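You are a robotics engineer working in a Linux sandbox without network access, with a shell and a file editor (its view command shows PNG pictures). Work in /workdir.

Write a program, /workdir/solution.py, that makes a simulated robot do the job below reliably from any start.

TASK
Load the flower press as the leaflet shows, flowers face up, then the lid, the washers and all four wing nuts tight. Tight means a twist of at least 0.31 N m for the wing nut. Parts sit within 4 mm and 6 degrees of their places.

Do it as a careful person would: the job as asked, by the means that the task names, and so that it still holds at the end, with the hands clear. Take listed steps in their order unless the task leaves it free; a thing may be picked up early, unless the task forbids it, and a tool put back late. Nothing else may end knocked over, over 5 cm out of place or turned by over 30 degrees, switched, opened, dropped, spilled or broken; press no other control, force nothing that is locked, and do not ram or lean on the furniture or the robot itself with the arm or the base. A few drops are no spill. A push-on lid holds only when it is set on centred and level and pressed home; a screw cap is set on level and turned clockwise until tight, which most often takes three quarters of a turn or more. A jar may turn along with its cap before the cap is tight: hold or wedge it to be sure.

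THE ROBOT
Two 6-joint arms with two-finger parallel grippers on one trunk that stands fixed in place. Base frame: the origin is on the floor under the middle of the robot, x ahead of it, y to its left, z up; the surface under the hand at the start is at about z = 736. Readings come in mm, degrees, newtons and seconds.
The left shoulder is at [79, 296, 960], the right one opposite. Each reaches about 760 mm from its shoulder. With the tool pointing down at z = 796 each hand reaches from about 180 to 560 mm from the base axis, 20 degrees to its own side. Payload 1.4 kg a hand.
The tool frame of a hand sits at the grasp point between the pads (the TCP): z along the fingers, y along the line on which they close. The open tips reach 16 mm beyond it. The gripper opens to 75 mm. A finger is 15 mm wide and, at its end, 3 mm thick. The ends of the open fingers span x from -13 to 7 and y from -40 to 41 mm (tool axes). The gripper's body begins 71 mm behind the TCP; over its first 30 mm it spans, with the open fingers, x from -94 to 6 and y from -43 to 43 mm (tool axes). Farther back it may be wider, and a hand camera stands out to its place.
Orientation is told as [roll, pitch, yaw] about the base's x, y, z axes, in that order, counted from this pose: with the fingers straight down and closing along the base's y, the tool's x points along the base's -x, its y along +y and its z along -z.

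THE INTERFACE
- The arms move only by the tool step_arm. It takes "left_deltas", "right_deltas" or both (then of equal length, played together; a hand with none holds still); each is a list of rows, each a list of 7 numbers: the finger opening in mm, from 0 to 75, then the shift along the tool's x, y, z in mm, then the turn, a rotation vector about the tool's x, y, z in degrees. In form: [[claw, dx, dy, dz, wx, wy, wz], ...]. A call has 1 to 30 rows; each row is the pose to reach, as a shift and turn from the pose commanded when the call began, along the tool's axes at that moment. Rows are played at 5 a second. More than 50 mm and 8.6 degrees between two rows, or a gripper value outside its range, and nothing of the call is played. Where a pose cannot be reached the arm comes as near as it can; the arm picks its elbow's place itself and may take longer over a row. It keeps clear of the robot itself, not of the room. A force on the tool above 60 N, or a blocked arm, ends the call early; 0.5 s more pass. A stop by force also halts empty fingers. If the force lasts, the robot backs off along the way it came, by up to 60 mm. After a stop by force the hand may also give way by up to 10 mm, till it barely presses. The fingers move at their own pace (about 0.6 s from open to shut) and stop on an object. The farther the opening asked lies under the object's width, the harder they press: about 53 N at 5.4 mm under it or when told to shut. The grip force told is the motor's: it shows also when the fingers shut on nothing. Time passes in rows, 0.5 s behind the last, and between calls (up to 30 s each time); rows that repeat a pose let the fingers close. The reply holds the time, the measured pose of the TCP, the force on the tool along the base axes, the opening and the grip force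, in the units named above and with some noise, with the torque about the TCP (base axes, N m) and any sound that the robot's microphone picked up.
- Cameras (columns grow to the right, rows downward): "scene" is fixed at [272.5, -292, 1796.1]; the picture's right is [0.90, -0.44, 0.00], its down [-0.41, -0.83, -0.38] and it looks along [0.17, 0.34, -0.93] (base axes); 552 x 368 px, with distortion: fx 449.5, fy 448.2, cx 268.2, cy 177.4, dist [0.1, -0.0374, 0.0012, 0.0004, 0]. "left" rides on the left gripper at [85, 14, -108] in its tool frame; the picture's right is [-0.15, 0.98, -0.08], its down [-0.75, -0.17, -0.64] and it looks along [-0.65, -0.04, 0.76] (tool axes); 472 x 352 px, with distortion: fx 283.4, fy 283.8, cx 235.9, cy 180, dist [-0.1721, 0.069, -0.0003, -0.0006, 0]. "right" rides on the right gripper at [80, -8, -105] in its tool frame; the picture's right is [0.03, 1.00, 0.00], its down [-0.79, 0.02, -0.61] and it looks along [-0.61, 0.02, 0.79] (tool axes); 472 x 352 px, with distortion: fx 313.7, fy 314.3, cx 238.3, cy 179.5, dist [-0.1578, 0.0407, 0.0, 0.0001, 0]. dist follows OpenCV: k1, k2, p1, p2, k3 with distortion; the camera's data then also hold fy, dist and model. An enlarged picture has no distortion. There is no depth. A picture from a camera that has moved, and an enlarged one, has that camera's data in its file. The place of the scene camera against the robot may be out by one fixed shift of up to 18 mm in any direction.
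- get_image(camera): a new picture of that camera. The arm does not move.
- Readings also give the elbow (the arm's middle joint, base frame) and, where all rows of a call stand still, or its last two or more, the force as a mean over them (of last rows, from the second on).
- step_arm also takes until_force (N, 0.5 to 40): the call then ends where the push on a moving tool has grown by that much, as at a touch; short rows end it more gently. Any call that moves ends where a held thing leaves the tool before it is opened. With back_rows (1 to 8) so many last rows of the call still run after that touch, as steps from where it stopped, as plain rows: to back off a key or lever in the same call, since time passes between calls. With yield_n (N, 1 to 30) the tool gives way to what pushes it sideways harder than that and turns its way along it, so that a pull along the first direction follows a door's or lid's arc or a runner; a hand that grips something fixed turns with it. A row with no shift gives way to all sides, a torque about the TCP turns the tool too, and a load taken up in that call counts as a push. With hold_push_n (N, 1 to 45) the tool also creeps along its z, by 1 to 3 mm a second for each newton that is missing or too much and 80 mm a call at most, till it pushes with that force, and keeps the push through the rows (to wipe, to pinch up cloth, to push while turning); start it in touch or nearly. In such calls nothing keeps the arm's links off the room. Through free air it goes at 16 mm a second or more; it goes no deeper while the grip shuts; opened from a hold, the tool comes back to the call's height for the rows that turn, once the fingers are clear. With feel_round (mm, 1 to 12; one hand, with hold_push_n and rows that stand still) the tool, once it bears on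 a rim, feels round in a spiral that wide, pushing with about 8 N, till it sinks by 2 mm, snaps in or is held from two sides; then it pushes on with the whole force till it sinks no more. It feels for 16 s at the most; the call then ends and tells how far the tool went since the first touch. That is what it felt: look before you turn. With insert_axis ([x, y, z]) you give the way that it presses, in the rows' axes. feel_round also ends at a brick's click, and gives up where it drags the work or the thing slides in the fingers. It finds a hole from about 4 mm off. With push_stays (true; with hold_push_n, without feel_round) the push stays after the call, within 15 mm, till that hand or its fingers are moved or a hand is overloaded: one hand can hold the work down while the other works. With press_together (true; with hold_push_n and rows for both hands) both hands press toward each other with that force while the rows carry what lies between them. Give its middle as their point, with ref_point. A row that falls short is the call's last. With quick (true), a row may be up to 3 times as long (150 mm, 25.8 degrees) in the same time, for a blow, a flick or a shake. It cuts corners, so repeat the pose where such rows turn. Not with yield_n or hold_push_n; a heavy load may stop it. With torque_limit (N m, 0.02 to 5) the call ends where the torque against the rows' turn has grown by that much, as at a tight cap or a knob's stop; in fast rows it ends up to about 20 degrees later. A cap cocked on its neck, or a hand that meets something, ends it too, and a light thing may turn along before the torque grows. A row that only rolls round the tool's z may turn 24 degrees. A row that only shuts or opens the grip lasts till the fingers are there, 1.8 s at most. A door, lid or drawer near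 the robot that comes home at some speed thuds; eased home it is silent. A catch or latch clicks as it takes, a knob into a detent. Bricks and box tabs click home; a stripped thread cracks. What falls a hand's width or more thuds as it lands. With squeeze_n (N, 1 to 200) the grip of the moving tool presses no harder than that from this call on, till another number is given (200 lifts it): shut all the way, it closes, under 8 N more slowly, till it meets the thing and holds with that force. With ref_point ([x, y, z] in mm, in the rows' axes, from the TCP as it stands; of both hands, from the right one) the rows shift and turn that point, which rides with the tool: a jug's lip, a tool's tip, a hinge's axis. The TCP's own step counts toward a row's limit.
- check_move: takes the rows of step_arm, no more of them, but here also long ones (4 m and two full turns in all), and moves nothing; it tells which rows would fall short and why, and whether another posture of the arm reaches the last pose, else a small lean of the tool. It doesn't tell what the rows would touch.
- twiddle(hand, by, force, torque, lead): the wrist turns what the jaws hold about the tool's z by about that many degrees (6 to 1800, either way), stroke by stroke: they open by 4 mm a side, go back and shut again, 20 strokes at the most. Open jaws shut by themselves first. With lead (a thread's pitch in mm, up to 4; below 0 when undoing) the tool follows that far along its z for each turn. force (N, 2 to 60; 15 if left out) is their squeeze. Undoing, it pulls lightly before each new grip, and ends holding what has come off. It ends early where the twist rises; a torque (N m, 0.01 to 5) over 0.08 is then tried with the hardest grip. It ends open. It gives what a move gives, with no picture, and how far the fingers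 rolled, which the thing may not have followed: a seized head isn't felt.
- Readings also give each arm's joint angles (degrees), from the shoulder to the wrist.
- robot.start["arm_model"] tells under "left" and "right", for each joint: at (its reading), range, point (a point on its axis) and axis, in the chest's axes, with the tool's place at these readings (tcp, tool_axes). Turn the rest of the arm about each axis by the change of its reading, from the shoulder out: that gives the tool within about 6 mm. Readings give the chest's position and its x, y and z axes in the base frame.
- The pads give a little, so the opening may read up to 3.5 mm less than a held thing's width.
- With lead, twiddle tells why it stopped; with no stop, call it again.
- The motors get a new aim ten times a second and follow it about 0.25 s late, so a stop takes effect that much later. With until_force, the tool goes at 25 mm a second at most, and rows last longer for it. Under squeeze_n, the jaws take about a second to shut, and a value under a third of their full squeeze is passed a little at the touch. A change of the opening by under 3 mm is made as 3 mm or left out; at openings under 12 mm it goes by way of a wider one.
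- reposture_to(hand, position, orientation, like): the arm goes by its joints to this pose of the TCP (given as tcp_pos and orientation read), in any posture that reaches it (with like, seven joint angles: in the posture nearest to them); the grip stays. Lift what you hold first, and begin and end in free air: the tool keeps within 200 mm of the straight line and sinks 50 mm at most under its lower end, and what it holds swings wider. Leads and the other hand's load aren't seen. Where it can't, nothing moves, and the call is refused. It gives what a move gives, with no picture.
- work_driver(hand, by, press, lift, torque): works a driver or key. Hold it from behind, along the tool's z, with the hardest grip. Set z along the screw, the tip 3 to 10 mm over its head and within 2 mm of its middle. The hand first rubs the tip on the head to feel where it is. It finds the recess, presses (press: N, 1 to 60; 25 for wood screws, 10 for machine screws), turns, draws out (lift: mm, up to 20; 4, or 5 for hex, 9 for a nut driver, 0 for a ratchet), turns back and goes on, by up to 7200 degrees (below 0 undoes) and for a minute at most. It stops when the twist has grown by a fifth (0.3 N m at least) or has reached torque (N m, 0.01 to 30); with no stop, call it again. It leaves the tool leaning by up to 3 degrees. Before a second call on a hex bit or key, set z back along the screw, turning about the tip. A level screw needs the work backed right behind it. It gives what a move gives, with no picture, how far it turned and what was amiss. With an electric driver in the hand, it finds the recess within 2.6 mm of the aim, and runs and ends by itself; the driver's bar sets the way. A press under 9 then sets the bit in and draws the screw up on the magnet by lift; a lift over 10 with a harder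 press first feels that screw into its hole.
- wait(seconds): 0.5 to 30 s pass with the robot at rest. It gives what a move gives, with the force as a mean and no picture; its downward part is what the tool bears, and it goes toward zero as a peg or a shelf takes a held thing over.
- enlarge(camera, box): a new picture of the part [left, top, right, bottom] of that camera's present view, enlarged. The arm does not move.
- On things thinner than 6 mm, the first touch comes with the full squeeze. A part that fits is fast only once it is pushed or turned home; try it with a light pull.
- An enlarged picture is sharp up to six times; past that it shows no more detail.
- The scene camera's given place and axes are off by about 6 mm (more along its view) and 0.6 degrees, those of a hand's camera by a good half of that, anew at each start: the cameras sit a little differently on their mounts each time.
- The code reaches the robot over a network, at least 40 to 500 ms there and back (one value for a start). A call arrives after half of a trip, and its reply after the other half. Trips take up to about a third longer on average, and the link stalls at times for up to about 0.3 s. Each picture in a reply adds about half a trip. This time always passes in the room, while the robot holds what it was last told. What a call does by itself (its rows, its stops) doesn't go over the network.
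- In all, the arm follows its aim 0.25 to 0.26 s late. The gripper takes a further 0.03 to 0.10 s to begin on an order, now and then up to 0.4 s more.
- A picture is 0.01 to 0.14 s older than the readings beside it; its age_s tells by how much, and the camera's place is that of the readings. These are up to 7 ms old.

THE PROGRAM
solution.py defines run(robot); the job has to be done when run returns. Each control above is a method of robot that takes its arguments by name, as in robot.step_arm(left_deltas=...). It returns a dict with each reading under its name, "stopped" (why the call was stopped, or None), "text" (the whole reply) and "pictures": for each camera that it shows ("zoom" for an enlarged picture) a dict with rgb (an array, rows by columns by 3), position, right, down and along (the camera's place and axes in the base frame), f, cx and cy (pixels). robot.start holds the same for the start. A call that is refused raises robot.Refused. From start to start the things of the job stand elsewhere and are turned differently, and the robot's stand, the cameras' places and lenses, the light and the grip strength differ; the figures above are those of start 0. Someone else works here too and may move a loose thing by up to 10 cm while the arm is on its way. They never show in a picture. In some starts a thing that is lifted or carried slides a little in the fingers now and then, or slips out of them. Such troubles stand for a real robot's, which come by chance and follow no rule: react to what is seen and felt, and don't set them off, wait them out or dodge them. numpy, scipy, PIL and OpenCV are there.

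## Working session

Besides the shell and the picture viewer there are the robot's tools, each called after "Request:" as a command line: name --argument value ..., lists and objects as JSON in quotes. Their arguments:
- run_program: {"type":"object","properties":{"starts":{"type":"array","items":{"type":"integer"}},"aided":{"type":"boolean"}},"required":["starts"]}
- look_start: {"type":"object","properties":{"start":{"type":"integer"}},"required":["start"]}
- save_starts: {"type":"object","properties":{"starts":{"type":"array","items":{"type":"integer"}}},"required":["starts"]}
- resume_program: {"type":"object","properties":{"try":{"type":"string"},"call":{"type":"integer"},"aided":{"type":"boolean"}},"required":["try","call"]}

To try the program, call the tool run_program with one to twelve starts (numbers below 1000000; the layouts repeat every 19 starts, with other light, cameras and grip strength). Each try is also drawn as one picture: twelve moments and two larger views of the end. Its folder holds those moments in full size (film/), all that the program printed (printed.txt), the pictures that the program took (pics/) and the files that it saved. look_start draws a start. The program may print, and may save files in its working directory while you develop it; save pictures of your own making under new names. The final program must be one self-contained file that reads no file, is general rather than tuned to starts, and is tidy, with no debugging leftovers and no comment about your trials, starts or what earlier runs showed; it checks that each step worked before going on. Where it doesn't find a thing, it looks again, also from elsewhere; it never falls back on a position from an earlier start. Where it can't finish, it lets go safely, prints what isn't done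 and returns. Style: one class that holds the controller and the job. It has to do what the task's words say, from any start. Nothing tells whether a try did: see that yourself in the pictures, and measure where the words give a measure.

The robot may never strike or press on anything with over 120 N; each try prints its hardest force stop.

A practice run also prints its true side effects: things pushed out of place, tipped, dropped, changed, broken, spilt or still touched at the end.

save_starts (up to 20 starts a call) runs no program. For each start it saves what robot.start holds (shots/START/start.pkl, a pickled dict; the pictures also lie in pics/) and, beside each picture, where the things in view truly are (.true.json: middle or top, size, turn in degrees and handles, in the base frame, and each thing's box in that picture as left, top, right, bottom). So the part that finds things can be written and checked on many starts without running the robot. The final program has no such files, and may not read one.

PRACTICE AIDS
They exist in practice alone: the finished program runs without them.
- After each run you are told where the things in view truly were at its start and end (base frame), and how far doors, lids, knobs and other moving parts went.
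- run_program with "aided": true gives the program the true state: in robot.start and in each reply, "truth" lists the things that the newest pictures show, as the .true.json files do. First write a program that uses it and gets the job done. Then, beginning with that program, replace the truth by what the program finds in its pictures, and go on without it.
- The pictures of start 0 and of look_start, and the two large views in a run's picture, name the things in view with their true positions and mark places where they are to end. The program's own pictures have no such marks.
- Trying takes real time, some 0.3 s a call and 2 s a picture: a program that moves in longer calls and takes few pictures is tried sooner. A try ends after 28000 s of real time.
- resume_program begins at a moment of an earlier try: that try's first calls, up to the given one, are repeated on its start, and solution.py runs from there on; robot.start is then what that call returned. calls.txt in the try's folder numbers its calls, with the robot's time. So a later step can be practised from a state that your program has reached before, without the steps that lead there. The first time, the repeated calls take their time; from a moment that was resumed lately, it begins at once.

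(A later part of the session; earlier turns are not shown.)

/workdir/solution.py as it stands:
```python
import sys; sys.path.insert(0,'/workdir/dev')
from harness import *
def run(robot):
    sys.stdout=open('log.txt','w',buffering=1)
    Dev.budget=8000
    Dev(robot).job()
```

```bash
cd /workdir && cat src/55_find.py src/90_job.py
```

```text
    # ------------------------------------------------------------------ finding things

    KIT = {"lid": 1, "base": 1, "card": 7, "nut": 4, "washer": 4}
    # Redness and blueness of the paper, and the share that is printed on; the last is a tray's floor.
    FACES = {"daisy": (0.14, 0.25, 0.25), "pansy": (-0.03, -0.24, 0.2), "fern": (-0.08, 0.06, 0.15),
             "spacer": (0.12, -0.08, 0.0), None: (-0.4, 0.4, 0.2)}
    WORKPLACE = np.array([460.0, 60.0]), np.array([320.0, 540.0])

    def survey(self, rows, arms):
        """Pictures of the table from above, in rows at these distances from the robot."""
        views = []
        for arm in arms:
            columns = range(530, 50, -90) if arm is self.left else range(0, -400, -95)
            for number, x in enumerate(rows):
                for y in columns[::(-1) ** number]:
                    self.peer(arm, np.array([x, y, self.table]), 340, 90)
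                    views.append(self.look(arm))
        return views

    def loose(self, kind):
        return [thing for thing in self.things if thing.kind == kind]

    def find_trays(self, views):
        """The two blue trays, the left one first."""
        top = self.overhead(views, np.array([480, 60, self.table + self.TRAY_TOP]), (320, 580), 2.0)
        blue = blur(top.tone[..., 1] - top.tone[..., 0], 0.7)
        level = 0.6 * np.percentile(blue[top.known], 93)
        found = []
        for contour in cv2.findContours((blue > level).astype(np.uint8), cv2.RETR_EXTERNAL, cv2.CHAIN_APPROX_NONE)[0]:
            box = cv2.minAreaRect(contour)
            if 105 < min(box[1]) and max(box[1]) < 175:
                corners = self.lift(top, cv2.boxPoints(box), self.table + self.TRAY_TOP)
                frame = pose(spin(wrap(bearing(corners[1] - corners[0]), 90)), np.r_[corners.mean(0)[:2], self.table])
                found.append(self.make_tray(frame, *np.ptp(apply(inverse(frame), corners), axis=0)[:2]))
        return sorted(found, key=lambda tray: -tray.frame[1, 3])

    def guesses(self, kind, views):
        """Things of a kind that the pictures may show anywhere on the table, the likeliest first."""
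        middle, half = self.WORKPLACE
        if kind == "nut":
            top = self.overhead(views, np.r_[middle, self.table + 8], half, 1.5, self.press_bulk())
            yellow = -blur(top.tone[..., 1], 1)
            yellow -= np.maximum(cv2.morphologyEx(yellow, cv2.MORPH_OPEN, disc(9)), -0.25)
            mass = blur(np.maximum(yellow - 0.08, 0) * (top.tone[..., 0] > -0.15), 5)
            peaks = np.argwhere((mass == cv2.dilate(mass, disc(9))) & (mass > 0.015))
            places = self.lift(top, peaks[np.argsort(-mass[tuple(peaks.T)]), ::-1], self.table + 8)
            return [self.make_thing(kind, pose(None, place - 8 * UP)) for place in places if place[0] < 655][:16]
        thing = self.make_thing(kind, pose(None, np.r_[middle, self.table + self.TRAY_TOP * (kind != "base")]))
        stances = [pose(spin(yaw), thing.frame[:3, 3]) for yaw in range(0, 180, 180 if kind == "washer" else 4)]
        found, unsized = [], kind in ("lid", "card") and not self.press
        for score, frame in self.scan(thing, views, stances, half, 6 + 3 * self.KIT[kind]):
            thing = self.make_thing(kind, frame)
            corners = apply(frame, self.corners(thing))
            best = sorted(views, key=lambda view: norm(view.frame[:3, 3] - frame[:3, 3])
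                          - 200 * self.in_sight(view, corners).mean())
            found.append((score + self.fit(thing, best[:2], [3, 3, 1, 0, 0, 3, 0.02 * unsized]), thing))
        self.dbg = found  # DEV
        return [thing for merit, thing in sorted(found, key=lambda pair: -pair[0]) if merit > 0.7]

    def clashes(self, thing):
        """Whether a thing would be where another is known to be."""
        place = self.middle(thing)
        for other in self.things if thing is self.press else self.others(thing):
            if other is thing or (thing is self.press and other.frame[2, 3] > self.table + 17):
                continue
            if other.kind == "tray" and thing.kind != "base":
                continue
            if other.kind in ("nut", "washer"):
                if thing.kind in ("nut", "washer") and norm((self.middle(other) - place)[:2]) < 11:
                    return True
            elif self.outside(other, place) < {"nut": -3, "washer": -3, "card": 12}.get(thing.kind, 25):
                if place[2] < self.top_of(other) + 0.5 or thing.kind in ("base", "lid"):
                    return True
        return False

    def stances(self, thing, heights):
        """Poses in which a thing may rest at its place, on ground of these heights."""
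        step = {"washer": 180, "nut": 12}.get(thing.kind, 4)
        turns = [spin(yaw) @ rot([tilt, 0, 0]) @ spin(roll)
                 for tilt, roll in thing.rests for yaw in range(0, 360 if tilt else 180, step)]
        return [self.resting(thing, turn, np.r_[self.middle(thing)[:2], height]) for height in heights for turn in turns]

    def resting(self, thing, turn, place):
        """The pose in which a thing, turned so, has its middle above a place and its lowest point level with it."""
        corners = self.corners(thing) @ turn.T
        return pose(turn, place - np.r_[(corners.min(0) + corners.max(0))[:2] / 2, corners[:, 2].min()])

    def underside(self, thing):
        """The height of the ground on which a thing rests."""
        lowest = apply(thing.frame, self.corners(thing))[:, 2].min()
        return min(self.grounds(thing), key=lambda height: abs(height - lowest))

    def grounds(self, thing):
        """The heights at which a thing may have come to rest at its place."""
        heights, bare = [], True
        for other in self.others(thing) if thing.kind not in ("base", "tray") else []:
            beyond = self.outside(other, self.middle(thing))
            if other.kind == "tray" and beyond < 5:
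                levels = {"nut": [self.TRAY_FLOOR], "washer": [self.TRAY_TOP, self.TRAY_FLOOR]}
                heights += [self.table + level for level in levels.get(thing.kind, [self.TRAY_TOP])]
                bare &= beyond > -5
            elif other.kind in ("base", "lid", "card") and beyond < 0:
                heights.append(self.top_of(other))
        return heights + [self.table] * bool(bare)

    @staticmethod
    def top_of(thing):
        return apply(thing.frame, thing.parts[1].points * thing.scale)[:, 2].mean()

    def read_face(self, card, views):
        """Notes what a card shows, and turns its +x toward the flower's head or the fern's tip."""
        top = self.overhead(views, self.middle(card), 70, 1.0)
        x, y = np.mgrid[-54:55:2, -20:21:2].reshape(2, -1)
        pixels = self.project(top, apply(card.frame, np.c_[x, y, 0 * x + self.CARD] * card.scale))
        seen = self.sample(top.known.astype(float), pixels)[:, 0] > 0.99
        x, y, tone = x[seen], y[seen], self.sample(top.tone, pixels[seen])
        if seen.mean() < 0.4:
            return None
        paper = np.median(tone, axis=0)[:2]
        ink = norm(tone[:, :2] - paper) > 0.08
        looks = np.r_[paper, ink.mean()]
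        face = min(self.FACES, key=lambda name: norm((looks - self.FACES[name]) * [2.5, 1, 1.5]))
        if face not in (None, "spacer") and (ink @ (x - x.mean()) < 0) != (face == "fern"):
            card.frame = card.frame @ pose(spin(180))
        return face

    def looks_right(self, thing, view):
        """Whether a thing has its own colour where it is taken to be."""
        if thing.kind == "card":
            face = self.read_face(thing, [view])
            thing.face = thing.face or face
            return face is not None and face == thing.face
        if thing.kind not in ("nut", "washer"):
            return True
        pixels = self.project(view, apply(thing.frame, self.corners(thing)))
        blue = np.percentile(self.sample(self.tone(view), 0.8 * pixels[:, None] + 0.2 * pixels[::5])[..., 1], 15)
        self.dbg = blue  # DEV
        return (blue < -0.2) == (thing.kind == "nut")

    def spot(self, thing, views, half=18, heights=None):
        """Finds a thing near its last place in close pictures; tells whether it is there."""
        last, found = thing.frame, []
        small = thing.kind in ("nut", "washer")
        tilt = {"lid": 1.5, "nut": 3.0}.get(thing.kind, 0.0)
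        stances = self.stances(thing, heights or [self.underside(thing)])
        for score, frame in self.scan(thing, views[:1], stances, half, 6):
            reversed_ = frame[2, 2] > 0.5 and frame[:, 0] @ last[:, 0] < 0
            thing.frame = frame @ pose(spin(180 * reversed_))
            support = self.fit(thing, views, [2, 2, 0.3, tilt, tilt, 4], 3 if small else 5)
            print('   spot', thing.kind, '%.2f %.2f' % (score, support), self.middle(thing), '%.0f %.0f' % (bearing(thing.frame[:, 0]), lean(thing.frame))) if not found else 0  # DEV
            sure = support > max(0.58, small * (0.95 - score))
            if sure and not self.clashes(thing) and any(self.looks_right(thing, view) for view in views):
                found.append((support + score, thing.frame))
        thing.frame = max(found, key=lambda pair: pair[0])[1] if found else last
        return bool(found)

    def close_up(self, arm, thing, margin=22):
        return self.look(arm, self.around(self.middle(thing), np.abs(self.corners(thing)[:, 0]).max() + margin))

    def inspect(self, arm, thing, half=18):
        """Looks at a thing from above and from aside; tells whether it is within a distance of its place."""
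        views = []
        for yaw, slant in ((90, 0), (0, 24)):
            self.peer(arm, self.middle(thing), 265 + half, yaw, slant)
            views.append(self.close_up(arm, thing, half + 6))
        if thing.kind == "nut":
            thing.rests = self.NUT_RESTS
        there = any(self.spot(thing, order, half, self.grounds(thing)) for order in (views, views[::-1]))
        tilt = min((tilt for tilt, _ in thing.rests), key=lambda tilt: abs(tilt - lean(thing.frame)))
        thing.rests = [rest for rest in thing.rests if rest[0] == tilt]
        return there

    def forget(self, thing):
        self.things = [other for other in self.things if other is not thing]

    def nearer_arm(self, place):
        return min(self.arms, key=lambda arm: norm(place[:2] - arm.shoulder[:2]))

    def take_stock(self, kinds, rows, arms=None):
        """Looks over the table for the trays and for the missing things of these kinds."""
        views = self.survey(rows, arms or self.arms)
        for tray in self.find_trays(views):
            known = [other for other in self.loose("tray") if self.outside(other, tray.frame[:3, 3]) < 50]
            if known:
                self.relocate(known[0], tray.frame)
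            else:
                self.things.append(tray)
        for kind in kinds:
            wanted = self.KIT[kind] - sum(thing.kind == kind for thing in self.fitted)
            on_lid = [self.make_thing(kind, self.press.frame @ pose(None, [x, y, 60]))
                      for x, y in product((-52, 0, 52), (-20, 20)) if self.on_press("lid")]
            for thing in self.guesses(kind, views) + on_lid if len(self.loose(kind)) < wanted else []:
                if len(self.loose(kind)) < wanted and not self.clashes(thing):
                    if self.inspect(self.nearer_arm(self.middle(thing)), thing, 25):
                        self.things.append(thing)
            if kind == "card" and self.loose(kind) and not self.press:
                self.rescale(np.median([card.scale for card in self.loose(kind)]) - 0.01)

    def rescale(self, scale):
        self.scale = scale
        for thing in self.things:
            if thing.kind != "tray":
                thing.scale = scale
    # ------------------------------------------------------------------ the job

    def get_to_know(self):
        self.faces = self.read_leaflet()
        for rows in ((490,), (330, 560)):
            if len(self.loose("tray")) < 2 or any(len(self.loose(kind)) < self.KIT[kind] for kind in list(self.KIT)[:4]):
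                self.take_stock(["lid", "card", "base", "nut"], rows)
        if not self.loose("base") or len(self.loose("tray")) < 2:
            raise RuntimeError("the press and its two trays were not found")
        self.press = self.loose("base")[0]
        self.card_tray = max(self.loose("tray"), key=lambda tray: tray.frame[1, 3])
        self.tray_home = self.card_tray.frame

    def arrange(self):
        site = self.press_site(*self.FOR_LOADING)
        print('site', site[:2, 3], bearing(site[:, 0]))  # DEV
        self.shift_tray(self.card_tray, self.tray_berth(self.card_tray, site))
        for _ in range(3):
            self.shift_press(site)
            if self.measure_press():
                return
        raise RuntimeError("the press could not be measured")

    def load_cards(self):
        for number, face in enumerate(self.faces):
            if number >= len(self.on_press("card")):
                self.install("card", (0, 0, self.BOARD + number * self.CARD), face)
        self.shift_tray(self.card_tray, self.tray_home)

    def on_press(self, kind):
        return [part for part in self.fitted if part.kind == kind]

    def fill_studs(self, kind, height):
        """Sets a part of a kind on each stud that has none."""
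        for stud in self.STUDS:
            if all(norm(part.seat[:2, 3] - stud) > 20 for part in self.on_press(kind)):
                self.install(kind, (*stud, height))

    def close_press(self):
        stack = self.BOARD + len(self.faces) * self.CARD
        if not self.on_press("lid"):  # DEV
          self.install("lid", (0, 0, stack))  # DEV
        # FINAL self.install("lid", (0, 0, stack))
        self.fill_studs("washer", stack + self.LID)

    def nuts_of(self, arm):
        """The nuts on a hand's half of the press that are not yet tight."""
        return [nut for nut in self.on_press("nut")
                if nut.seat[0, 3] * self.press.frame[1, 0] * arm.side > 0 and not nut.tight]

    def fasten(self):
        """Sets the nuts on, runs them all down and then tightens them."""
        for _ in range(3):
            self.fill_studs("nut", self.STARTED)
            site = self.press_site(*self.FOR_TURNING)
            self.shift_press(site)
            for work, arm in ((self.run_down, self.right), (self.run_down, self.left),
                              (self.tighten, self.left), (self.tighten, self.right)):
                for nut in self.nuts_of(arm):
                    self.shift_press(site)
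                    work(arm, nut)
                    self.mark(work.__name__)  # DEV
            if sum(nut.tight for nut in self.on_press("nut")) == len(self.STUDS):
                return
        raise RuntimeError("a wing nut does not stay on its stud")

    def withdraw(self):
        """Sets down what is still held and takes both hands clear."""
        for arm in sorted(self.arms, key=lambda arm: (arm.held is not None, -lean(self.hand(arm)))):
            if arm.held:
                self.put_down(arm, arm.held.taken_at)
            elif arm.claw == 0 and self.opening(arm) > 1.2:
                self.let_go(arm)
            self.park(arm)

    def do_job(self):
        steps = [(self.calibrate, "measuring the arms"), (self.get_to_know, "finding the parts"),
                 (self.arrange, "bringing the work within reach"), (self.load_cards, "stacking the cards"),
                 (self.close_press, "putting on the lid and the washers"), (self.fasten, "tightening the wing nuts")]
        try:
            while steps:
                steps[0][0]()
                steps.pop(0)
            print("The press is loaded and its four wing nuts are tight.")
        except (RuntimeError, ValueError, self.robot.Refused) as trouble:
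            print(f"Stopped because {trouble}. Not done: {', '.join(name for _, name in steps)}.")
        with suppress(self.robot.Refused):
            self.withdraw()


def run(robot):
    FlowerPress(robot).do_job()
```

```bash
cd /workdir && cat src/60_hands.py src/70_arrange.py
```

```text
    # ------------------------------------------------------------------ grasping

    SQUEEZE = {"card": 7, "lid": 50, "washer": 20, "nut": 25, "base": 25, "tray": 50}
    BARRED = 200.0

    def clearance(self, tool, claw, held=None):
        """How much room the hand has beside it in a pose; its fingertips may just touch the ground."""
        hand = self.hand_at(shifted(tool, 3 * UP), claw)
        points = apply(hand.frame, self.hand_points(claw))
        room = points[:, 2].min() - self.table
        for other in self.others(held):
            near = points[self.outside(other, points) < 25]
            if len(near):
                room = min(room, self.distance(other, near), self.distance(hand, apply(other.frame, self.corners(other))))
        return room

    def strain(self, arm, tool, claw, held=None):
        """A cost for a pose that grows as reach and room get tight, and passes BARRED where they fail."""
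        reach = min(self.solve(arm, shifted(tool, height * UP))[1] for height in (0, 45))
        if reach < 3:
            return 2 * self.BARRED - reach
        room = self.clearance(tool, claw, held)
        return 20 / min(reach, 25) + (10 / min(room, 5) if room > 2 else self.BARRED + 10 - 5 * room)

    def holds(self, thing):
        """Ways to take a thing: the spot under the fingertips, the hand's yaw against the thing's,
        how far ahead of the spot the fingers are, their pitch, roll and opening, and a cost."""
        around = range(0, 360, 15)
        if thing.kind == "tray":
            rim = thing.parts[1].points[:, 0].mean()
            return [((rim, y, 5), yaw, 0, 0, 0, 26, 0) for y in (-70, 0, 70) for yaw in (-90, 90)]
        if thing.kind == "base" and any(part.kind == "lid" for part in self.fitted):
            return [((0, 0, 67), yaw, 0, pitch, 0, 45, pitch / 10) for yaw, pitch in product(around, (0, 20))]
        if thing.kind == "base":
            pairs = product((-52, 52), (0, 180), (0, 15, 30))
            return ([((x, 0, 54), yaw, 0, pitch, 0, 75, pitch / 20) for x, yaw, pitch in pairs]
                    + [((x, y, 58), yaw, 0, 35, 0, 26, 12) for x, y in self.STUDS for yaw in around[::2]])
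        if thing.kind == "card":
            return [((0, 0, low), yaw, -13, 5, roll, 68, low + abs(roll))
                    for low, yaw, roll in product((-4.5, -2, -0.4), (0, 180), (0, -3, 3)) if low < -1 or not roll]
        if thing.kind == "lid":
            return [((0, 0, 17), yaw, 0, pitch, 0, 50, pitch / 10 + abs(wrap(yaw - 90, 180)) / 60)
                    for yaw, pitch in product(around, range(0, 45, 8))]
        if thing.kind == "washer":
            return [((0, 0, low), yaw, 0, pitch, roll, 32, low + pitch / 5 + abs(roll) / 3)
                    for low, yaw, pitch, roll in product((-4.5, -0.4), around, range(0, 45, 8), (0, -7, 7))
                    if low < -1 or not roll]
        if lean(thing.frame) < 45:
            return [((0, 0, low), yaw, ahead, pitch, 0, 18, low / 3 + pitch / 5)
                    for (low, ahead), yaw, pitch in product(((6.5, 14), (9, 13), (11.5, 12)), (0, 180), (0, 15, 30))]
        to_stand_up = [(90, pitch, (45 - pitch) / 5) for pitch in (27, 36, 45) if lean(thing.frame) - pitch < 77]
        to_lay_better = [(yaw, pitch, 9 + pitch / 10) for yaw, pitch in product((-90, 90), (0, 20, 35))]
        by_wing_tips = [((0, 0, 13), yaw, 0, pitch, 0, claw, cost + (claw < 45))
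                        for (yaw, pitch, cost), claw in product(to_stand_up + to_lay_better, (39, 45))]
        return by_wing_tips + [((0, 0, 9), yaw + half, 0, pitch, 0, 30 + abs(yaw) / 4, 18 + abs(yaw) / 5 + pitch / 10)
                               for yaw, half, pitch in product(range(-60, 61, 20), (0, 180), (0, 20, 35))]

    def grasp_pose(self, thing, spot, yaw, ahead, pitch, roll):
        """The tool's pose for one of a thing's holds; beside a lying nut the fingertips touch the ground."""
        yaw += bearing(thing.frame[:, 0])
        place = apply(thing.frame, np.multiply(spot, thing.scale)) + spin(yaw)[:, 0] * ahead
        lowest = place[2] if lean(thing.frame) < 45 else apply(thing.frame, self.corners(thing))[:, 2].min() - 0.4
        tool = self.aimed(place, yaw, pitch, roll, point=(0.5 + pitch / 18, 0, 10))
        return shifted(tool, UP * (lowest - apply(tool, [(6.5, 0, 16), (-12, 0, 16)])[:, 2].min()))

    def choose_grasp(self, thing, errand):
        """The best hand and grasp for a thing, or None; errand gives the cost of what follows."""
        best, least = None, self.BARRED
        for *hold, claw, cost in sorted(self.holds(thing), key=lambda hold: hold[-1]):
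            tool = self.grasp_pose(thing, *hold)
            cost += 3 * thing.tried.count(hold)
            for arm in self.arms if cost + 2.8 < least else ():
                total = cost + self.strain(arm, tool, claw)
                if total < least:
                    total += errand(arm, thing, inverse(tool) @ thing.frame)
                if total < least:
                    best, least = Record(arm=arm, hold=hold, claw=claw), total
        print('grasp', thing.kind, self.middle(thing), best and (best.arm.name, best.hold, best.claw, '%.1f' % least))  # DEV
        return best

    def seize(self, thing, grasp):
        """Closes a hand on a thing, unless the thing is no longer where it was."""
        def goal(height=0):
            return shifted(self.grasp_pose(thing, *grasp.hold), height * UP)

        def seen(reach):
            view = self.close_up(arm, thing, 10)
            slant = norm(unit(self.middle(thing) - view.frame[:3, 3])[:2])
            return self.fit(thing, [view], [2, 2, 1.5 * slant ** 5, 0, 0, 3], reach) > 0.5

        arm, expected = grasp.arm, thing.frame
        self.travel(arm, goal(35), grasp.claw)
        there = seen(8) if thing.kind == "tray" else self.spot(thing, [self.close_up(arm, thing)])
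        if not there or self.apart(thing, expected, thing.frame) > 12 or thing.frame[:, 0] @ expected[:, 0] < 0:
            return False
        self.move(arm, goal(22), goal(1), step=5)
        for attempt in range(4):
            if not seen(4):
                break
            self.settle(arm, goal(), within=0.7, angle=1.0, tries=4)
            print('   settled', gap(goal(), self.hand(arm)), arm.q)  # DEV
            if attempt and norm(gap(goal(), self.hand(arm))[:3]) < attempt + 0.3:
                return self.close_on(arm, thing)
        self.move(arm, shifted(self.hand(arm), 35 * UP))
        return False

    def close_on(self, arm, thing):
        """Shuts a hand and notes how the thing has come to sit in it; tells whether it met the thing."""
        for rows in (4, 1, 1, 1):
            if self.opening(arm) - self.grip(arm, 0, rows, squeeze_n=self.SQUEEZE[thing.kind]) < 0.5:
                break
        view, before, found = self.close_up(arm, thing, 10), thing.frame, []
        tilt = 5 * (thing.kind == "nut")
        for yaw in (0, -15, 15, -30, 30) if thing.kind == "nut" else (0,):
            thing.frame = pose(spin(yaw), self.middle(thing)) @ shifted(before, -self.middle(thing))
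            found.append((self.fit(thing, [view], [2, 2, 0.1 + tilt / 10, tilt, tilt, 3 + tilt], 4), thing.frame))
            thing.frame = before
        thing.frame = max(found, key=lambda pair: pair[0])[1]
        thing.taken_at, thing.width = self.hand(arm), self.opening(arm)
        thing.grip = inverse(thing.taken_at) @ thing.frame
        print('  seized', self.opening(arm), gap(self.hand(arm), self.grasp_pose(thing, *thing.tried[-1])))  # DEV
        if thing.width < 1.2:
            self.let_go(arm)
        return thing.width >= 1.2

    def pick_up(self, thing, errand):
        """Lifts a thing; returns the arm that holds it, or None once the thing has been looked for anew."""
        grasp = self.choose_grasp(thing, errand)
        thing.tried.append(grasp and grasp.hold)
        if grasp and self.seize(thing, grasp):
            arm = grasp.arm
            arm.held, arm.load = thing, np.r_[UP * (thing.kind == "lid"), 0, 0, 0]
            if self.move(arm, shifted(self.hand(arm), 25 * UP), step=5) and self.see_held(arm):
                return arm
            if self.opening(arm) > 1.2:
                self.move(arm, shifted(thing.taken_at, 2 * UP), step=5)
            self.let_go(arm)
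        elif thing.kind in ("nut", "washer") and thing.tried[-2:] == [None, None]:
            self.draw_clear(thing)
        if not self.inspect(self.nearer_arm(self.middle(thing)), thing, 30):
            self.forget(thing)
        return None

    def draw_clear(self, thing):
        """Draws a small thing that no grasp fits into the open, with the fingertips on top of it."""
        place, last, choices = self.middle(thing), thing.frame, [(self.BARRED, None, None, None)]
        for way in (40 * spin(angle)[:, 0] for angle in range(0, 360, 20)):
            lane = place + 5 * UP * (thing.kind == "washer") + np.outer((0.3, 0.6, 1, 1.3), way)
            thing.frame = shifted(last, way)
            if min(self.distance(other, lane) for other in self.others(thing)) > 4:
                stuck = self.choose_grasp(thing, lambda *_: 0) is None
                for arm, yaw, pitch in product(self.arms, range(0, 360, 30), (0, 25, 50)):
                    tool = self.aimed(place + 3 * UP, yaw, pitch, point=(min(pitch, 6), 0, 16))
                    cost = sum(self.strain(arm, shifted(tool, shift), 6, thing) for shift in (0, way))
                    choices.append((cost + 40 * stuck + pitch / 5 + way[0] / 10, arm, shifted(tool, -7 * UP), way))
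        _, arm, tool, way = min(choices, key=lambda choice: choice[0])
        thing.frame = last
        print('draw', '%.1f' % _, way, tool is not None and (bearing(-tool[:, 0]), lean(tool)))  # DEV
        if arm and self.travel(arm, shifted(tool, 30 * UP), 6):
            self.move(arm, tool, shifted(tool, way), shifted(tool, way + 30 * UP), step=4)
            thing.frame = shifted(last, 0.6 * way)

    def still_holds(self, arm):
        """Whether the fingers are as far apart as when they closed on what they hold."""
        return abs(self.opening(arm) - arm.held.width) < 0.5 + 0.3 * min(arm.held.width, 10)

    def see_held(self, arm, views=None, spread=(2.5, 1, 2.5, 1.5, 3, 2)):
        """Measures how a thing sits in the fingers; tells whether it is still there."""
        thing, tool, found = arm.held, self.hand(arm), []
        thing.frame = tool @ thing.grip
        if not self.still_holds(arm):
            return False
        views = views or [self.close_up(arm, thing, 12)]
        for x, pitch in product((0, -5, 5), (0, -10, 10)):
            thing.frame = tool @ nudged(thing.grip, np.array([x, 0, 0, 0, pitch, 0]))
            found.append((self.fit(thing, views, spread, 4, tool), thing.frame))
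            if found[0][0] > 0.72:
                break
        support, thing.frame = max(found, key=lambda pair: pair[0])
        print('   held %.2f %d' % (support, len(found)), gap(inverse(tool) @ thing.frame, thing.grip), self.opening(arm))  # DEV
        if support > 0.55:
            thing.grip = inverse(tool) @ thing.frame
        return support > 0.55

    def let_go(self, arm):
        """Opens a hand a little and draws it up."""
        if arm.held:
            arm.held.frame = self.hand(arm) @ arm.held.grip
        self.grip(arm, min(75, max(self.opening(arm) + 12, 18)))
        arm.held, arm.load = None, np.zeros(6)
        self.move(arm, shifted(self.hand(arm), 35 * UP), step=8)

    def fetch(self, kind, face, errand):
        """Gets a loose thing of a kind into a hand, wherever it has got to; returns that arm."""
        searches = 0
        for _ in range(20):
            choice = [thing for thing in self.loose(kind) if thing.face == face]
            if not choice:
                searches += 1
                if searches > 3:
                    break
                self.take_stock([kind], [(500,), (250, 420, 590), (300, 470)][searches - 1])
                continue
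            thing = min(choice, key=lambda thing: thing.frame[0, 3] + 3 * lean(thing.frame) + 150 * len(thing.tried))
            if lean(thing.frame) > 45:
                self.set_aside(thing)
                continue
            arm = self.pick_up(thing, errand)
            if arm:
                return arm
        raise RuntimeError(f"no {face or kind} could be {'picked up' if choice else 'found'}")

    def set_aside(self, nut, reserved=()):
        """Puts a nut on a free spot near the robot, as nearly upright as the hand can turn it."""
        arm = self.pick_up(nut, lambda arm, *_: 5 * (arm is self.left))
        if arm:
            nut.tried = []
            self.put_down(arm, self.berth(arm, nut, reserved))

    def berth(self, arm, nut, reserved):
        """The tool's pose for setting a nut down; should it stay on its side, the next grasp can stand it up."""
        def placed(tilt, yaw=0, spot=np.zeros(3)):
            return self.resting(nut, spin(yaw) @ rot([tilt, 0, 0]), spot) @ inverse(nut.grip)

        def drop(tilt):
            return max(0.0, -apply(placed(tilt), self.hand_points(44))[:, 2].min())

        def awkward(tilt):
            pitch, roll = placed(tilt)[2, :2]
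            return max(0, pitch - 0.56, -pitch - 0.72, abs(roll) - 0.2, drop(tilt) / 40 - 0.1)

        tilt = min((0, 10, 20, 28, 35, 41, 96, 118), key=awkward)
        spots = np.array(list(product(range(220, 420, 20), range(-380, 400, 20), [self.table + drop(tilt) + 0.5])))
        room = np.min([self.outside(other, spots) for other in (*self.others(nut), *reserved)], axis=0)
        stretch = np.abs(norm((spots - arm.shoulder)[:, :2]) - 290)
        merit = np.minimum(room, 55) - (stretch / 35) ** 2 - 25 * (spots[:, 1] > -130)
        choices = []
        for rank, spot in enumerate(spots[np.argsort(-merit)[:40:2]]):
            for yaw in range(0, 360, 15):
                cost = rank / 5 + self.strain(arm, placed(tilt, yaw, spot), 44, nut)
                if tilt > 30 and cost < self.BARRED:
                    cost += min(self.strain(arm, self.aimed(spot + 15 * UP, yaw + 90, 45), 45, nut), 50)
                choices.append((cost, placed(tilt, yaw, spot)))
            if min(cost for cost, _ in choices) < rank + 8:
                break
        print('  berth', tilt, '%.1f' % drop(tilt), rank, *[(c, t[:3, 3], bearing(-t[:, 0])) for c, t in [min(choices, key=lambda pair: pair[0])]])  # DEV
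        return min(choices, key=lambda pair: pair[0])[1]

    def put_down(self, arm, tool):
        """Lets go of the held thing with the hand in a pose, and looks where it has come to rest."""
        thing = arm.held
        if self.travel(arm, shifted(tool, 15 * UP)) and self.move(arm, tool, step=4):
            self.settle(arm, tool, within=(3, 3, 0.8), angle=2, tries=2)
        self.let_go(arm)
        if not self.inspect(arm, thing, 25):
            self.forget(thing)
    # ------------------------------------------------------------------ bringing the work within reach

    # How far ahead the press stands, and how it is turned.
    FOR_LOADING, FOR_TURNING = (340, 55), (360, 110)

    def footprint(self, thing, frame):
        half = np.abs(self.corners(thing)).max(0)
        steps = np.linspace(-1, 1, 13)
        return apply(frame, np.array([*product(steps, (-1, 1), [0]), *product((-1, 1), steps, [0])]) * half)

    def route(self, thing, goal):
        """Poses by which a thing slides to a goal, as clear of the other large things as may be."""
        fixed = [other for other in self.others(thing) if other.kind in ("tray", "base", "lid", "card")
                 and self.outside(thing, self.middle(other)) > 0]
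        whole, routes = gap(goal, thing.frame), []
        for share, aside, turn in product((0.3, 0.6, 0.9), range(-90, 91, 15), (0, 0.3, 0.7)):
            via = nudged(thing.frame, whole * np.repeat([share, turn], 3) + [0, aside, 0, 0, 0, 0])
            poses = [nudged(start, gap(end, start) * k / 8)
                     for start, end in ((thing.frame, via), (via, goal)) for k in range(1, 9)]
            prints = np.array([self.footprint(thing, frame) for frame in poses])
            room = np.min([np.full(16, 25)] + [self.outside(other, prints).min(1) for other in fixed], axis=0)
            routes.append((np.exp(-room / 6).sum() + abs(aside) / 100, poses))
        return min(routes, key=lambda pair: pair[0])[1]

    def drag(self, thing, goal):
        """Clears the way, then slides a thing toward a goal for as far as one grasp allows."""
        def reached(arm, grip):
            return [*(self.solve(arm, frame @ inverse(grip))[1] > 3 for frame in route), False].index(False)

        route = self.route(thing, goal)
        swept = [Record(parts=thing.parts, scale=thing.scale, frame=frame) for frame in route]
        for _ in range(10):
            in_way = [nut for nut in self.loose("nut") if self.outside(thing, self.middle(nut)) > 0
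                      and min(self.outside(ghost, self.middle(nut)) for ghost in swept[1:]) < 32]
            if in_way:
                self.set_aside(min(in_way, key=lambda nut: len(nut.tried)), swept)
        grasp = self.choose_grasp(thing, lambda arm, _, grip: len(route) - reached(arm, grip))
        thing.tried.append(grasp and grasp.hold)
        if grasp and self.seize(thing, grasp):
            arm = grasp.arm
            steps = route[:max(1, reached(arm, thing.grip))]
            level = [shifted(frame, UP * (thing.frame - frame)[2, 3]) for frame in steps]
            self.move(arm, *(frame @ inverse(thing.grip) for frame in level), step=8)
            self.relocate(thing, self.hand(arm) @ thing.grip)
            self.let_go(arm)
            thing.tried = []

    def relocate(self, thing, frame):
        """Notes that a thing has slid to a new pose, with all that lies on it."""
        frame = pose(spin(bearing(frame[:, 0])), np.r_[frame[:2, 3], thing.frame[2, 3]])
        for other in self.others(thing):
            if other.kind not in ("tray", "base") and self.outside(thing, self.middle(other)) < 0:
                other.frame = frame @ inverse(thing.frame) @ other.frame
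        thing.frame = frame

    def press_site(self, ahead, turn):
        """A pose of the press, about so far ahead and turned so, that both hands reach, clear of the nut tray."""
        fixed = [thing for thing in self.things if thing.kind in ("tray", "lid") and thing is not self.card_tray]
        choices = []
        for x, y, yaw in product(range(-30, 10, 5), range(-60, 130, 10), (-10, 0, 7)):
            site = pose(spin(turn + yaw), [ahead + x, y, self.table])
            room = min(self.outside(thing, self.footprint(self.press, site)).min() for thing in fixed)
            choices.append((2 * abs(x) + abs(y + 10) + 2 * abs(yaw) + 8 * max(22 - room, 0), site))
        return min(choices, key=lambda pair: pair[0])[1]

    def tray_berth(self, tray, site):
        """The nearest pose of the card tray in which all cards are in reach and the press has room."""
        cards = np.array([card.frame[:3, 3] for card in self.loose("card") if self.outside(tray, card.frame[:3, 3]) < 0]
                         + [tray.frame[:3, 3]])
        choices = []
        for x, y in product(range(-260, 1, 10), range(-150, 200, 10)):
            frame = shifted(tray.frame, [x, y, 0])
            edge = self.footprint(tray, frame)
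            faults = [norm((cards + [x, y, 0] - self.left.shoulder)[:, :2]).max() - 490,
                      125 - norm(edge - site[:3, 3]).min(), 190 - edge[:, 0].min(), frame[1, 3] - 410]
            choices.append((np.hypot(x, y) + 20 * np.maximum(faults, 0).sum(), frame))
        return min(choices, key=lambda pair: pair[0])[1]

    def shift_tray(self, tray, goal):
        for _ in range(4):
            if norm(self.footprint(tray, goal) - self.footprint(tray, tray.frame)).max() < 25:
                return
            self.drag(tray, goal)
            self.take_stock([], [tray.frame[0, 3] - 30], [self.left])
        raise RuntimeError("the card tray could not be slid to its place")

    def shift_press(self, goal):
        for _ in range(6):
            if abs(wrap(bearing(goal[:, 0]) - bearing(self.press.frame[:, 0]))) > 90:
                goal = goal @ pose(spin(180))
            off = gap(goal, self.press.frame)
            if norm(off[:2]) < 25 and abs(off[5]) < 10:
                return
            self.drag(self.press, goal)
            self.find_press()
        raise RuntimeError("the press could not be slid within reach")

    def find_press(self):
        """Finds the press again, with a hand that is free."""
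        arm = self.nearer_arm(self.press.frame[:3, 3])
        arm = self.other(arm) if arm.held else arm
        if not any(self.inspect(arm, self.press, half) for half in (40, 130, 200)):
            raise RuntimeError("the press is no longer to be found")

    def measure_press(self):
        """Gets the kit's size and the press's height from pictures all around."""
        views = []
        for arm in self.arms:
            for yaw, slant in ((90, 0), (0, 30), (45, 42), (135, 18)):
                self.peer(arm, self.middle(self.press), 230, yaw, slant)
                views.append(self.close_up(arm, self.press))
        for reach in (5, 2):
            support = self.fit(self.press, views, [2, 2, 1.5, 0, 0, 2, 0.02], reach)
        print('measure', support, self.scale, self.press.scale, self.press.frame[:3, 3] - self.table * UP)  # DEV
        if support < 0.7:
            self.press.scale, self.press.frame[2, 3] = self.scale, self.table
            self.find_press()
        self.rescale(self.press.scale)
        return support >= 0.7
```

```bash
cd /workdir && cat src/80_load.py
```

```text
    # ------------------------------------------------------------------ loading the press

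    PROBES = [(0, 0), (0, 0), (1.2, 0), (-1.2, 0), (0, 1), (0, -1), (2.4, 0), (-2.4, 0)]

    def seats(self, kind, place, face):
        """The poses on the press in which a part may end; all flowers point the same way."""
        yaws = range(0, 360, 180 if kind in ("card", "lid") else 15)
        flowers = [part for part in self.fitted if part.face not in (None, "spacer")]
        if flowers and face not in (None, "spacer"):
            yaws = [bearing(flowers[0].seat[:, 0])]
        return [pose(spin(yaw), np.multiply(place, self.scale)) for yaw in yaws]

    def install(self, kind, place, face=None):
        """Fetches a part and sets it on the press, until it is seen to sit there."""
        def best_seat(arm, thing, grip):
            claw = {"card": 60, "lid": 36, "washer": 28, "nut": 18}[kind]
            tools = [shifted(self.press.frame @ seat @ inverse(grip), 7 * UP) for seat in seats]
            costs = [self.strain(arm, tool, claw, thing) for tool in tools]
            return min(costs), seats[np.argmin(costs)]

        seats = self.seats(kind, place, face)
        for _ in range(6):
            arm = self.fetch(kind, face, lambda *how: best_seat(*how)[0])
            part = arm.held
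            part.seat = best_seat(arm, part, part.grip)[1]
            if self.lower_onto_studs(arm, part):
                self.let_go(arm)
            elif self.opening(arm) > 1.5:
                self.put_down(arm, part.taken_at)
                continue
            else:
                self.let_go(arm)
            last = part.frame
            arrived = norm(gap(last, self.press.frame @ part.seat)[:2]) < 15
            if arrived and any(self.sits(arm, part, yaw) for yaw in (None, 0, 90)):
                self.forget(part)
                self.fitted.append(part)
                if kind == "lid":
                    on_top = [solid(apply(part.seat, piece.points * self.scale) / self.scale) for piece in part.parts]
                    self.press.parts = on_top + self.press.parts
                self.mark(face or kind)  # DEV
                return
            part.frame = last
            if not self.inspect(arm, part, 50):
                self.forget(part)
        raise RuntimeError(f"the {face or kind} could not be set on the press")

    def lower_onto_studs(self, arm, part):
        """Threads the held part past the tips of the studs and dowels; tells whether it got to its seat."""
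        release = part.seat[2, 3] + {"card": 4.5, "washer": 8.0}.get(part.kind, 0.0)
        gates = np.multiply([self.STUD_TOP] + [self.DOWEL_TOP] * (part.kind == "card"), self.scale)
        if not self.approach(arm, part, gates[0]):
            return False
        self.move(arm, self.over_seat(part, gates[0] + 10), step=5)
        for gate in gates:
            if not any(self.pass_gate(arm, part, gate, max(gate - 9, release), probe) for probe in self.PROBES):
                return False
        if release < gates[-1] - 10:
            self.bring(arm, part, release, 1.2)
        return True

    def approach(self, arm, part, height):
        """Carries the held part to where the press shows past it; tells whether both are seen there."""
        for _ in range(4):
            before = self.press.frame
            self.travel(arm, self.lookout(arm, part, height))
            part.frame = self.hand(arm) @ part.grip
            if not self.still_holds(arm):
                return False
            if not self.see_press(self.look(arm)):
                self.find_press()
            elif norm(gap(self.press.frame, before)) < 6:
                self.press.sighted = self.press.frame
                return self.see_both(arm, part, height)
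        return False

    def pass_gate(self, arm, part, gate, below, probe):
        """Lines the held part up over tips of a height and lowers it; tells whether it went past them."""
        aside = spin(bearing(self.hand(arm)[:, 0])) @ np.r_[probe, 0]
        for _ in range(5):
            if not self.still_holds(arm):
                return False
            self.bring(arm, part, gate + 2, 0.4, aside)
            if not self.see_both(arm, part, gate):
                return False
            off = gap(self.over_seat(part, gate + 2, aside) @ part.grip, part.frame)
            print('   off', off)  # DEV
            if norm(off[:2]) + abs(off[5]) * (part.kind in ("card", "lid")) < (0.9 if part.kind == "card" else 0.6):
                break
        self.bring(arm, part, max(gate - 1.5, below), 0.55, aside)
        self.bring(arm, part, below, 1.5, aside)
        if part.kind == "lid" and (self.hand(arm) - self.over_seat(part, below))[2, 3] > 5:
            spiral = [aside + spin(45 * k)[:, 0] * (1 + k / 10) for k in range(25)]
            self.move(arm, *(self.over_seat(part, below, shift) for shift in spiral + [aside]))
            print('   stirred', gap(self.over_seat(part, below), self.hand(arm)))  # DEV
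        if not self.see_both(arm, part, gate):
            return False
        corners = apply(inverse(self.press.frame) @ part.frame, part.parts[0].points * [1, 1, 0] * part.scale)
        height = corners[:, 2].max() if part.kind == "card" else corners[:, 2].mean()
        print('  gate %.1f %.1f' % (height - gate, below - gate), gap(inverse(self.press.frame) @ part.frame, part.seat), self.ft(arm), self.n)  # DEV
        if height < max(gate - 4, below + 2.5):
            return True
        self.bring(arm, part, gate + 4, 2, aside)
        return False

    def over_seat(self, part, height, aside=(0, 0, 0)):
        """The tool's pose that has the held part at a height above the press's foot."""
        frame = shifted(self.press.frame @ part.seat, aside + UP * (height - part.seat[2, 3]))
        return frame @ inverse(part.grip)

    def bring(self, arm, part, height, within, aside=(0, 0, 0)):
        goal = self.over_seat(part, height, aside)
        if norm(gap(goal, self.hand(arm))[:3]) > 5:
            self.move(arm, goal, step=2.5)
        angle = within * np.array([1.5, 1.5, 0.8]) if part.kind in ("card", "lid") else 2.5
        ok = self.settle(arm, goal, part.grip[:3, 3], (within, within, max(within, 0.8)), angle, int(1.7 / within ** 2) + 1)
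        print('   bring %.1f' % height, ok, gap(goal @ part.grip, self.hand(arm) @ part.grip), self.n)  # DEV

    def lookout(self, arm, part, height):
        """A pose near the one over the seat from which the camera sees the studs past the held part."""
        studs = self.STUDS * self.scale if part.kind in ("card", "lid") else [part.seat[:2, 3]]
        marks = apply(self.press.frame, [(x + dx, y + dy, z * self.scale) for (x, y), dx, dy, z
                                         in product(studs, (-3, 3), (-3, 3), (60, 68, 75))])
        lens, choices = self.lenses[arm.name], []
        for x, y, z in product(*[(0, -12, 12, -40, 40, -60, 60)] * 2, (10, 22)) if part.kind != "card" else [(0, 0, 10)]:
            tool = self.over_seat(part, height + z, self.press.frame[:3, :3] @ [x, y, 0])
            view = Record(rgb=lens["rgb"], f=lens["f"], centre=np.array([lens["cx"], lens["cy"]]),
                          frame=tool @ arm.mount, tool=tool, opening=self.opening(arm))
            part.frame = tool @ part.grip
            seen = self.in_sight(view, marks) & ~self.hides(part, view.frame[:3, 3], marks, 1)
            choices.append((seen.mean() - norm([x, y, z]) / 200 - (self.solve(arm, tool)[1] < 3), tool))
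        return max(choices, key=lambda pair: pair[0])[1]

    def see_both(self, arm, part, height):
        """Measures the held part and the press in the same pictures; tells whether the part is still held."""
        large = part.kind in ("card", "lid")
        part.frame, target = self.hand(arm) @ part.grip, self.over_seat(part, height - 6) @ part.grip
        views = [self.look(arm, np.vstack([self.around(apply(frame, (x, 0, 0)), 40 if large else 20)
                                           for frame in (part.frame, target)])) for x in ((-55, 55) if large else (0,))]
        if not self.see_held(arm, views):
            return False
        if part.kind == "lid":
            self.press.frame = self.press.sighted
            self.fit(self.press, views + [self.look(arm)], [0.7, 0.7, 0.2, 0, 0, 0.3], 2.5)
        elif not self.see_press(self.look(arm)):
            return False
        elif large:
            self.fit(self.press, views, [1, 1, 0.3, 0, 0, 0.7], 2)
        else:
            stud = self.make_thing("stud", self.press.frame @ pose(None, part.seat[:3, 3] * [1, 1, 0]))
            support = self.fit(stud, views, [0.6, 0.6, 0, 0, 0, 0], 2)
            print('   stud %.2f' % support, apply(inverse(self.press.frame), stud.frame[:3, 3])[:2] - part.seat[:2, 3], self.press.frame[2, 3] - self.table)  # DEV
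            if support > 0.5:
                part.seat = pose(part.seat, [*apply(inverse(self.press.frame), stud.frame[:3, 3])[:2], part.seat[2, 3]])
        return True

    def see_press(self, view):
        """Follows the press in a wide picture; tells whether it is still about where it was."""
        last = self.press.frame
        if self.fit(self.press, [view], [3, 3, 1, 0, 0, 2], 6) > 0.72:
            return True
        self.press.frame = last
        return self.spot(self.press, [view])

    def sits(self, arm, part, yaw):
        """Whether a part that was let go lies on its seat, seen from where the hand is or with it at a yaw."""
        part.frame = self.press.frame @ part.seat
        if yaw is None:
            self.move(arm, self.raised(arm, self.hand(arm)))
        else:
            self.peer(arm, self.middle(part), 240, yaw, 24)
        if not self.see_press(self.look(arm)):
            self.find_press()
        part.frame = seat = self.press.frame @ part.seat
        if part.kind == "nut":
            return self.see_nut(arm, part)
        view = self.close_up(arm, part, 12)
        support = self.fit(part, [view], [1.5, 1.5, 0.5, 1, 2, 2], 4)
        there = support > 0.55 and self.looks_right(part, view)
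        print('   support %.2f' % support)  # DEV
        off = gap(part.frame, seat)
        print('  sits', there, off)  # DEV
        return there and norm(off[:3]) < 3.5 and lean(part.frame) < (9 if part.kind == "washer" else 3)
```

```bash
cd /workdir && cat dev/ed.py build.py && grep -n "CK" runs/028_start8/log.txt | head -40 && grep -n "nut 0\.\|no nut\|hub\|turned" runs/028_start8/log.txt | head -60
```

```text
import os; os.chdir('/workdir')
def sub(f,a,b):
    import glob
    f=glob.glob(f'src/{f}*.py')[0] if not f.endswith('.py') else f
    t=open(f).read(); assert a in t,(f,a); open(f,'w').write(t.replace(a,b))
def method(f,name,text):
    "replace method by text"
    import glob,re
    f=glob.glob(f'src/{f}*.py')[0]; t=open(f).read()
    m=re.search(r'(    @\w+\n)*    def %s\('%name,t); e=re.search(r'\n\n    (def|@|# --)',t[m.end():])
    open(f,'w').write(t[:m.start()]+(text.strip('\n')+'\n\n' if text else '')+(t[m.end()+e.start()+2:] if e else ''))
import glob,sys,re
parts=[open(f).read().rstrip('\n')+'\n' for f in sorted(glob.glob('/workdir/src/*.py'))]
text='\n'.join(parts)
open('/workdir/dev/fp.py','w').write(text)
final=''.join(l.replace('# FINAL ','') for l in text.splitlines(True) if not l.rstrip().endswith('# DEV'))
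compile(final,'final','exec'); open('/workdir/dev/final.py','w').write(final)
if len(sys.argv)>1: open('/workdir/solution.py','w').write(final)
1:CK STEP calibrate 5 t=6 real=4
16:CK STEP get_to_know 89 t=138 real=121
29:CK STEP arrange 157 t=259 real=224
60:CK spacer 220 t=326 real=317
88:CK daisy 276 t=383 real=395
113:CK spacer 326 t=437 real=466
144:CK fern 391 t=503 real=555
177:CK spacer 482 t=596 real=675
238:CK pansy 607 t=702 real=817
268:CK spacer 664 t=757 real=890
273:CK STEP load_cards 688 t=794 real=925
303:CK lid 755 t=866 real=1012
327:CK washer 833 t=972 real=1120
351:CK washer 865 t=1010 real=1166
379:CK washer 905 t=1054 real=1223
399:CK washer 939 t=1096 real=1273
400:CK STEP close_press 940 t=1098 real=1274
419:CK nut 976 t=1140 real=1331
438:CK nut 1009 t=1182 real=1381
465:CK nut 1050 t=1227 real=1434
484:CK nut 1087 t=1271 real=1484
535:CK run_down 1240 t=1517 real=1871
614:CK run_down 1448 t=1869 real=2480
682:CK run_down 1649 t=2245 real=3095
771:CK run_down 1931 t=2763 real=3950
859:CK fail 2103 t=3020 real=4179
12:   spot nut 0.56 0.63 [ 472.98 -136.27  757.38] -70 0
13:   spot nut 0.34 0.89 [ 436.01 -209.75  753.74] -55 1
14:   spot nut 0.58 0.89 [ 408.   -274.96  753.76] 11 1
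15:   spot nut 0.49 0.88 [ 492.61 -271.67  757.21] 68 1
402:   spot nut 0.56 0.89 [ 408.32 -274.77  753.81] 12 0
418:   nut 0.92 0.98 [52.7  28.64 66.15] -104.8 press [346.43 -13.75 743.91] 51.9 975
421:   spot nut 0.33 0.73 [ 435.19 -211.48  753.88] -40 1
437:   nut 0.92 0.99 [-51.08 -29.93  66.63] 75.5 press [346.57 -13.49 744.24] 52.0 1008
440:   spot nut 0.52 0.89 [ 472.81 -135.89  757.24] -70 0
464:   nut 0.91 0.99 [ 52.39 -28.88  66.56] -89.3 press [345.47 -13.22 744.52] 52.4 1049
467:   spot nut 0.49 0.91 [ 492.   -269.33  757.35] 68 0
483:   nut 0.91 0.98 [-51.94  28.93  66.64] -0.5 press [347.22 -12.78 743.84] 52.1 1086
491:   nut 0.93 0.00 [-51.08 -29.93  66.63] 75.5 press [359.9  -12.19 744.31] 107.4 1108
492:  hub 12.9 3 1113
493:   turned -76 [ 1.65  2.35  1.48  0.45 -0.47 -0.82] 12.9 [ 0.7   0.4   0.7   0.04 -0.22  0.06] [251.44 431.94]
494:   nut 0.91 0.00 [-51.08 -29.93  66.63] 176.6 press [358.53 -11.41 744.66] 107.1 1118
495:  hub 12.6 104 1121
496:   turned -76 [ 0.92  4.26  0.94  0.88 -0.38 -0.63] 12.6 [ 0.6  -1.    0.4   0.02 -0.17  0.09] [251.44 431.94]
497:   nut 0.91 0.00 [-51.08 -29.93  66.63] 176.8 press [358.16 -12.27 744.57] 106.3 1126
498:  hub 12.6 103 1129
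499:   turned -76 [ 0.8   4.92  1.4   0.95 -0.35 -0.47] 12.6 [-1.6  -1.6   0.2   0.03 -0.2   0.04] [251.44 431.94]
500:   nut 0.92 0.00 [-51.08 -29.93  66.63] 177.7 press [358.4  -13.63 744.6 ] 105.7 1134
501:  hub 12.2 103 1139
502:   turned -79 [-0.2   3.47  0.17  0.71 -0.09 -0.66] 12.2 [-0.2  -0.2   0.4   0.02 -0.24  0.04] [251.41 431.92]
503:   nut 0.92 0.00 [-51.08 -29.93  66.63] 175.3 press [358.54 -13.31 744.66] 106.3 1144
504:  hub 11.9 102 1148
505:   turned -79 [ 0.01  4.23 -0.4   0.77 -0.17 -0.44] 11.9 [ 1.1  -0.2   0.6   0.06 -0.14  0.02] [251.4  431.94]
506:   nut 0.90 0.00 [-51.08 -29.93  66.63] 174.5 press [359.8  -14.66 744.76] 106.0 1153
507:  hub 11.9 100 1156
508:   turned -79 [ 0.76  3.52  0.28  0.7  -0.3  -0.53] 11.9 [ 1.   -0.5   0.6   0.02 -0.16  0.07] [251.4  431.94]
509:   nut 0.75 0.00 [-51.08 -29.93  66.63] 174.9 press [359.68 -15.47 744.59] 106.2 1161
510:  hub 11.9 101 1164
511:   turned -79 [ 1.04  3.25  1.55  0.58 -0.32 -0.61] 11.9 [ 0.8  -0.4   0.5   0.02 -0.13  0.06] [251.4  431.94]
512:   nut 0.72 0.00 [-51.08 -29.93  66.63] 174.4 press [359.21 -15.03 744.46] 106.0 1169
513:  hub 11.5 100 1172
514:   turned -79 [ 0.77  4.96  0.1   0.64 -0.22 -0.38] 11.2 [ 1.4  -1.3   1.1   0.01 -0.09  0.1 ] [251.4  431.94]
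515:   nut 0.80 0.00 [-51.08 -29.93  66.63] 174.5 press [359.45 -16.48 744.66] 105.5 1177
516:  hub 11.5 100 1180
517:   turned -79 [ 1.2   5.11  1.61  0.71 -0.59 -0.33] 11.5 [ 1.2  -0.1   0.5   0.05 -0.11  0.11] [251.4  431.94]
518:   no nut 0.65
520:   nut 0.68 0.00 [-51.08 -29.93  66.63] 175.1 press [360.2  -18.19 745.25] 104.4 1192
521:  hub 11.2 99 1195
522:   turned -80 [ 1.46  4.19  0.77  0.69 -0.59 -0.21] 10.8 [-0.2  -1.5   0.8  -0.08  0.12  0.03] [251.4  431.94]
523:   no nut 0.64
525:   no nut 0.64
527:   no nut 0.65
529:   no nut 0.64
531:   no nut 0.64
533:   no nut 0.64
536:   nut 0.93 0.00 [-51.94  28.93  66.64] -0.5 press [359.91 -18.9  745.52] 103.8 1243
537:  hub 12.2 103 1247
538:   turned -77 [-0.27  0.84 -0.43 -0.07  0.16 -0.68] 11.9 [ 0.3   1.    0.    0.07 -0.13  0.11] [251.4  431.94]
539:   nut 0.92 0.00 [-51.94  28.93  66.64] 179.4 press [360.34 -18.94 745.09] 104.0 1252
540:  hub 12.6 103 1255
541:   turned -77 [ 1.33  1.68  0.67  0.06 -0.36 -0.7 ] 12.6 [ 0.    0.3  -1.3   0.07 -0.19  0.03] [251.4  431.94]
542:   nut 0.91 0.00 [-51.94  28.93  66.64] 179.2 press [359.46 -19.93 744.91] 102.8 1260
543:  hub 12.2 102 1263
544:   turned -77 [-0.13  0.64 -0.2   0.04 -0.21 -0.8 ] 12.2 [ 1.6   0.7  -1.    0.02 -0.15  0.02] [251.4  431.94]
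545:   nut 0.92 0.00 [-51.94  28.93  66.64] -179.7 press [358.86 -19.82 744.94] 102.6 1268
546:  hub 12.2 103 1273
```

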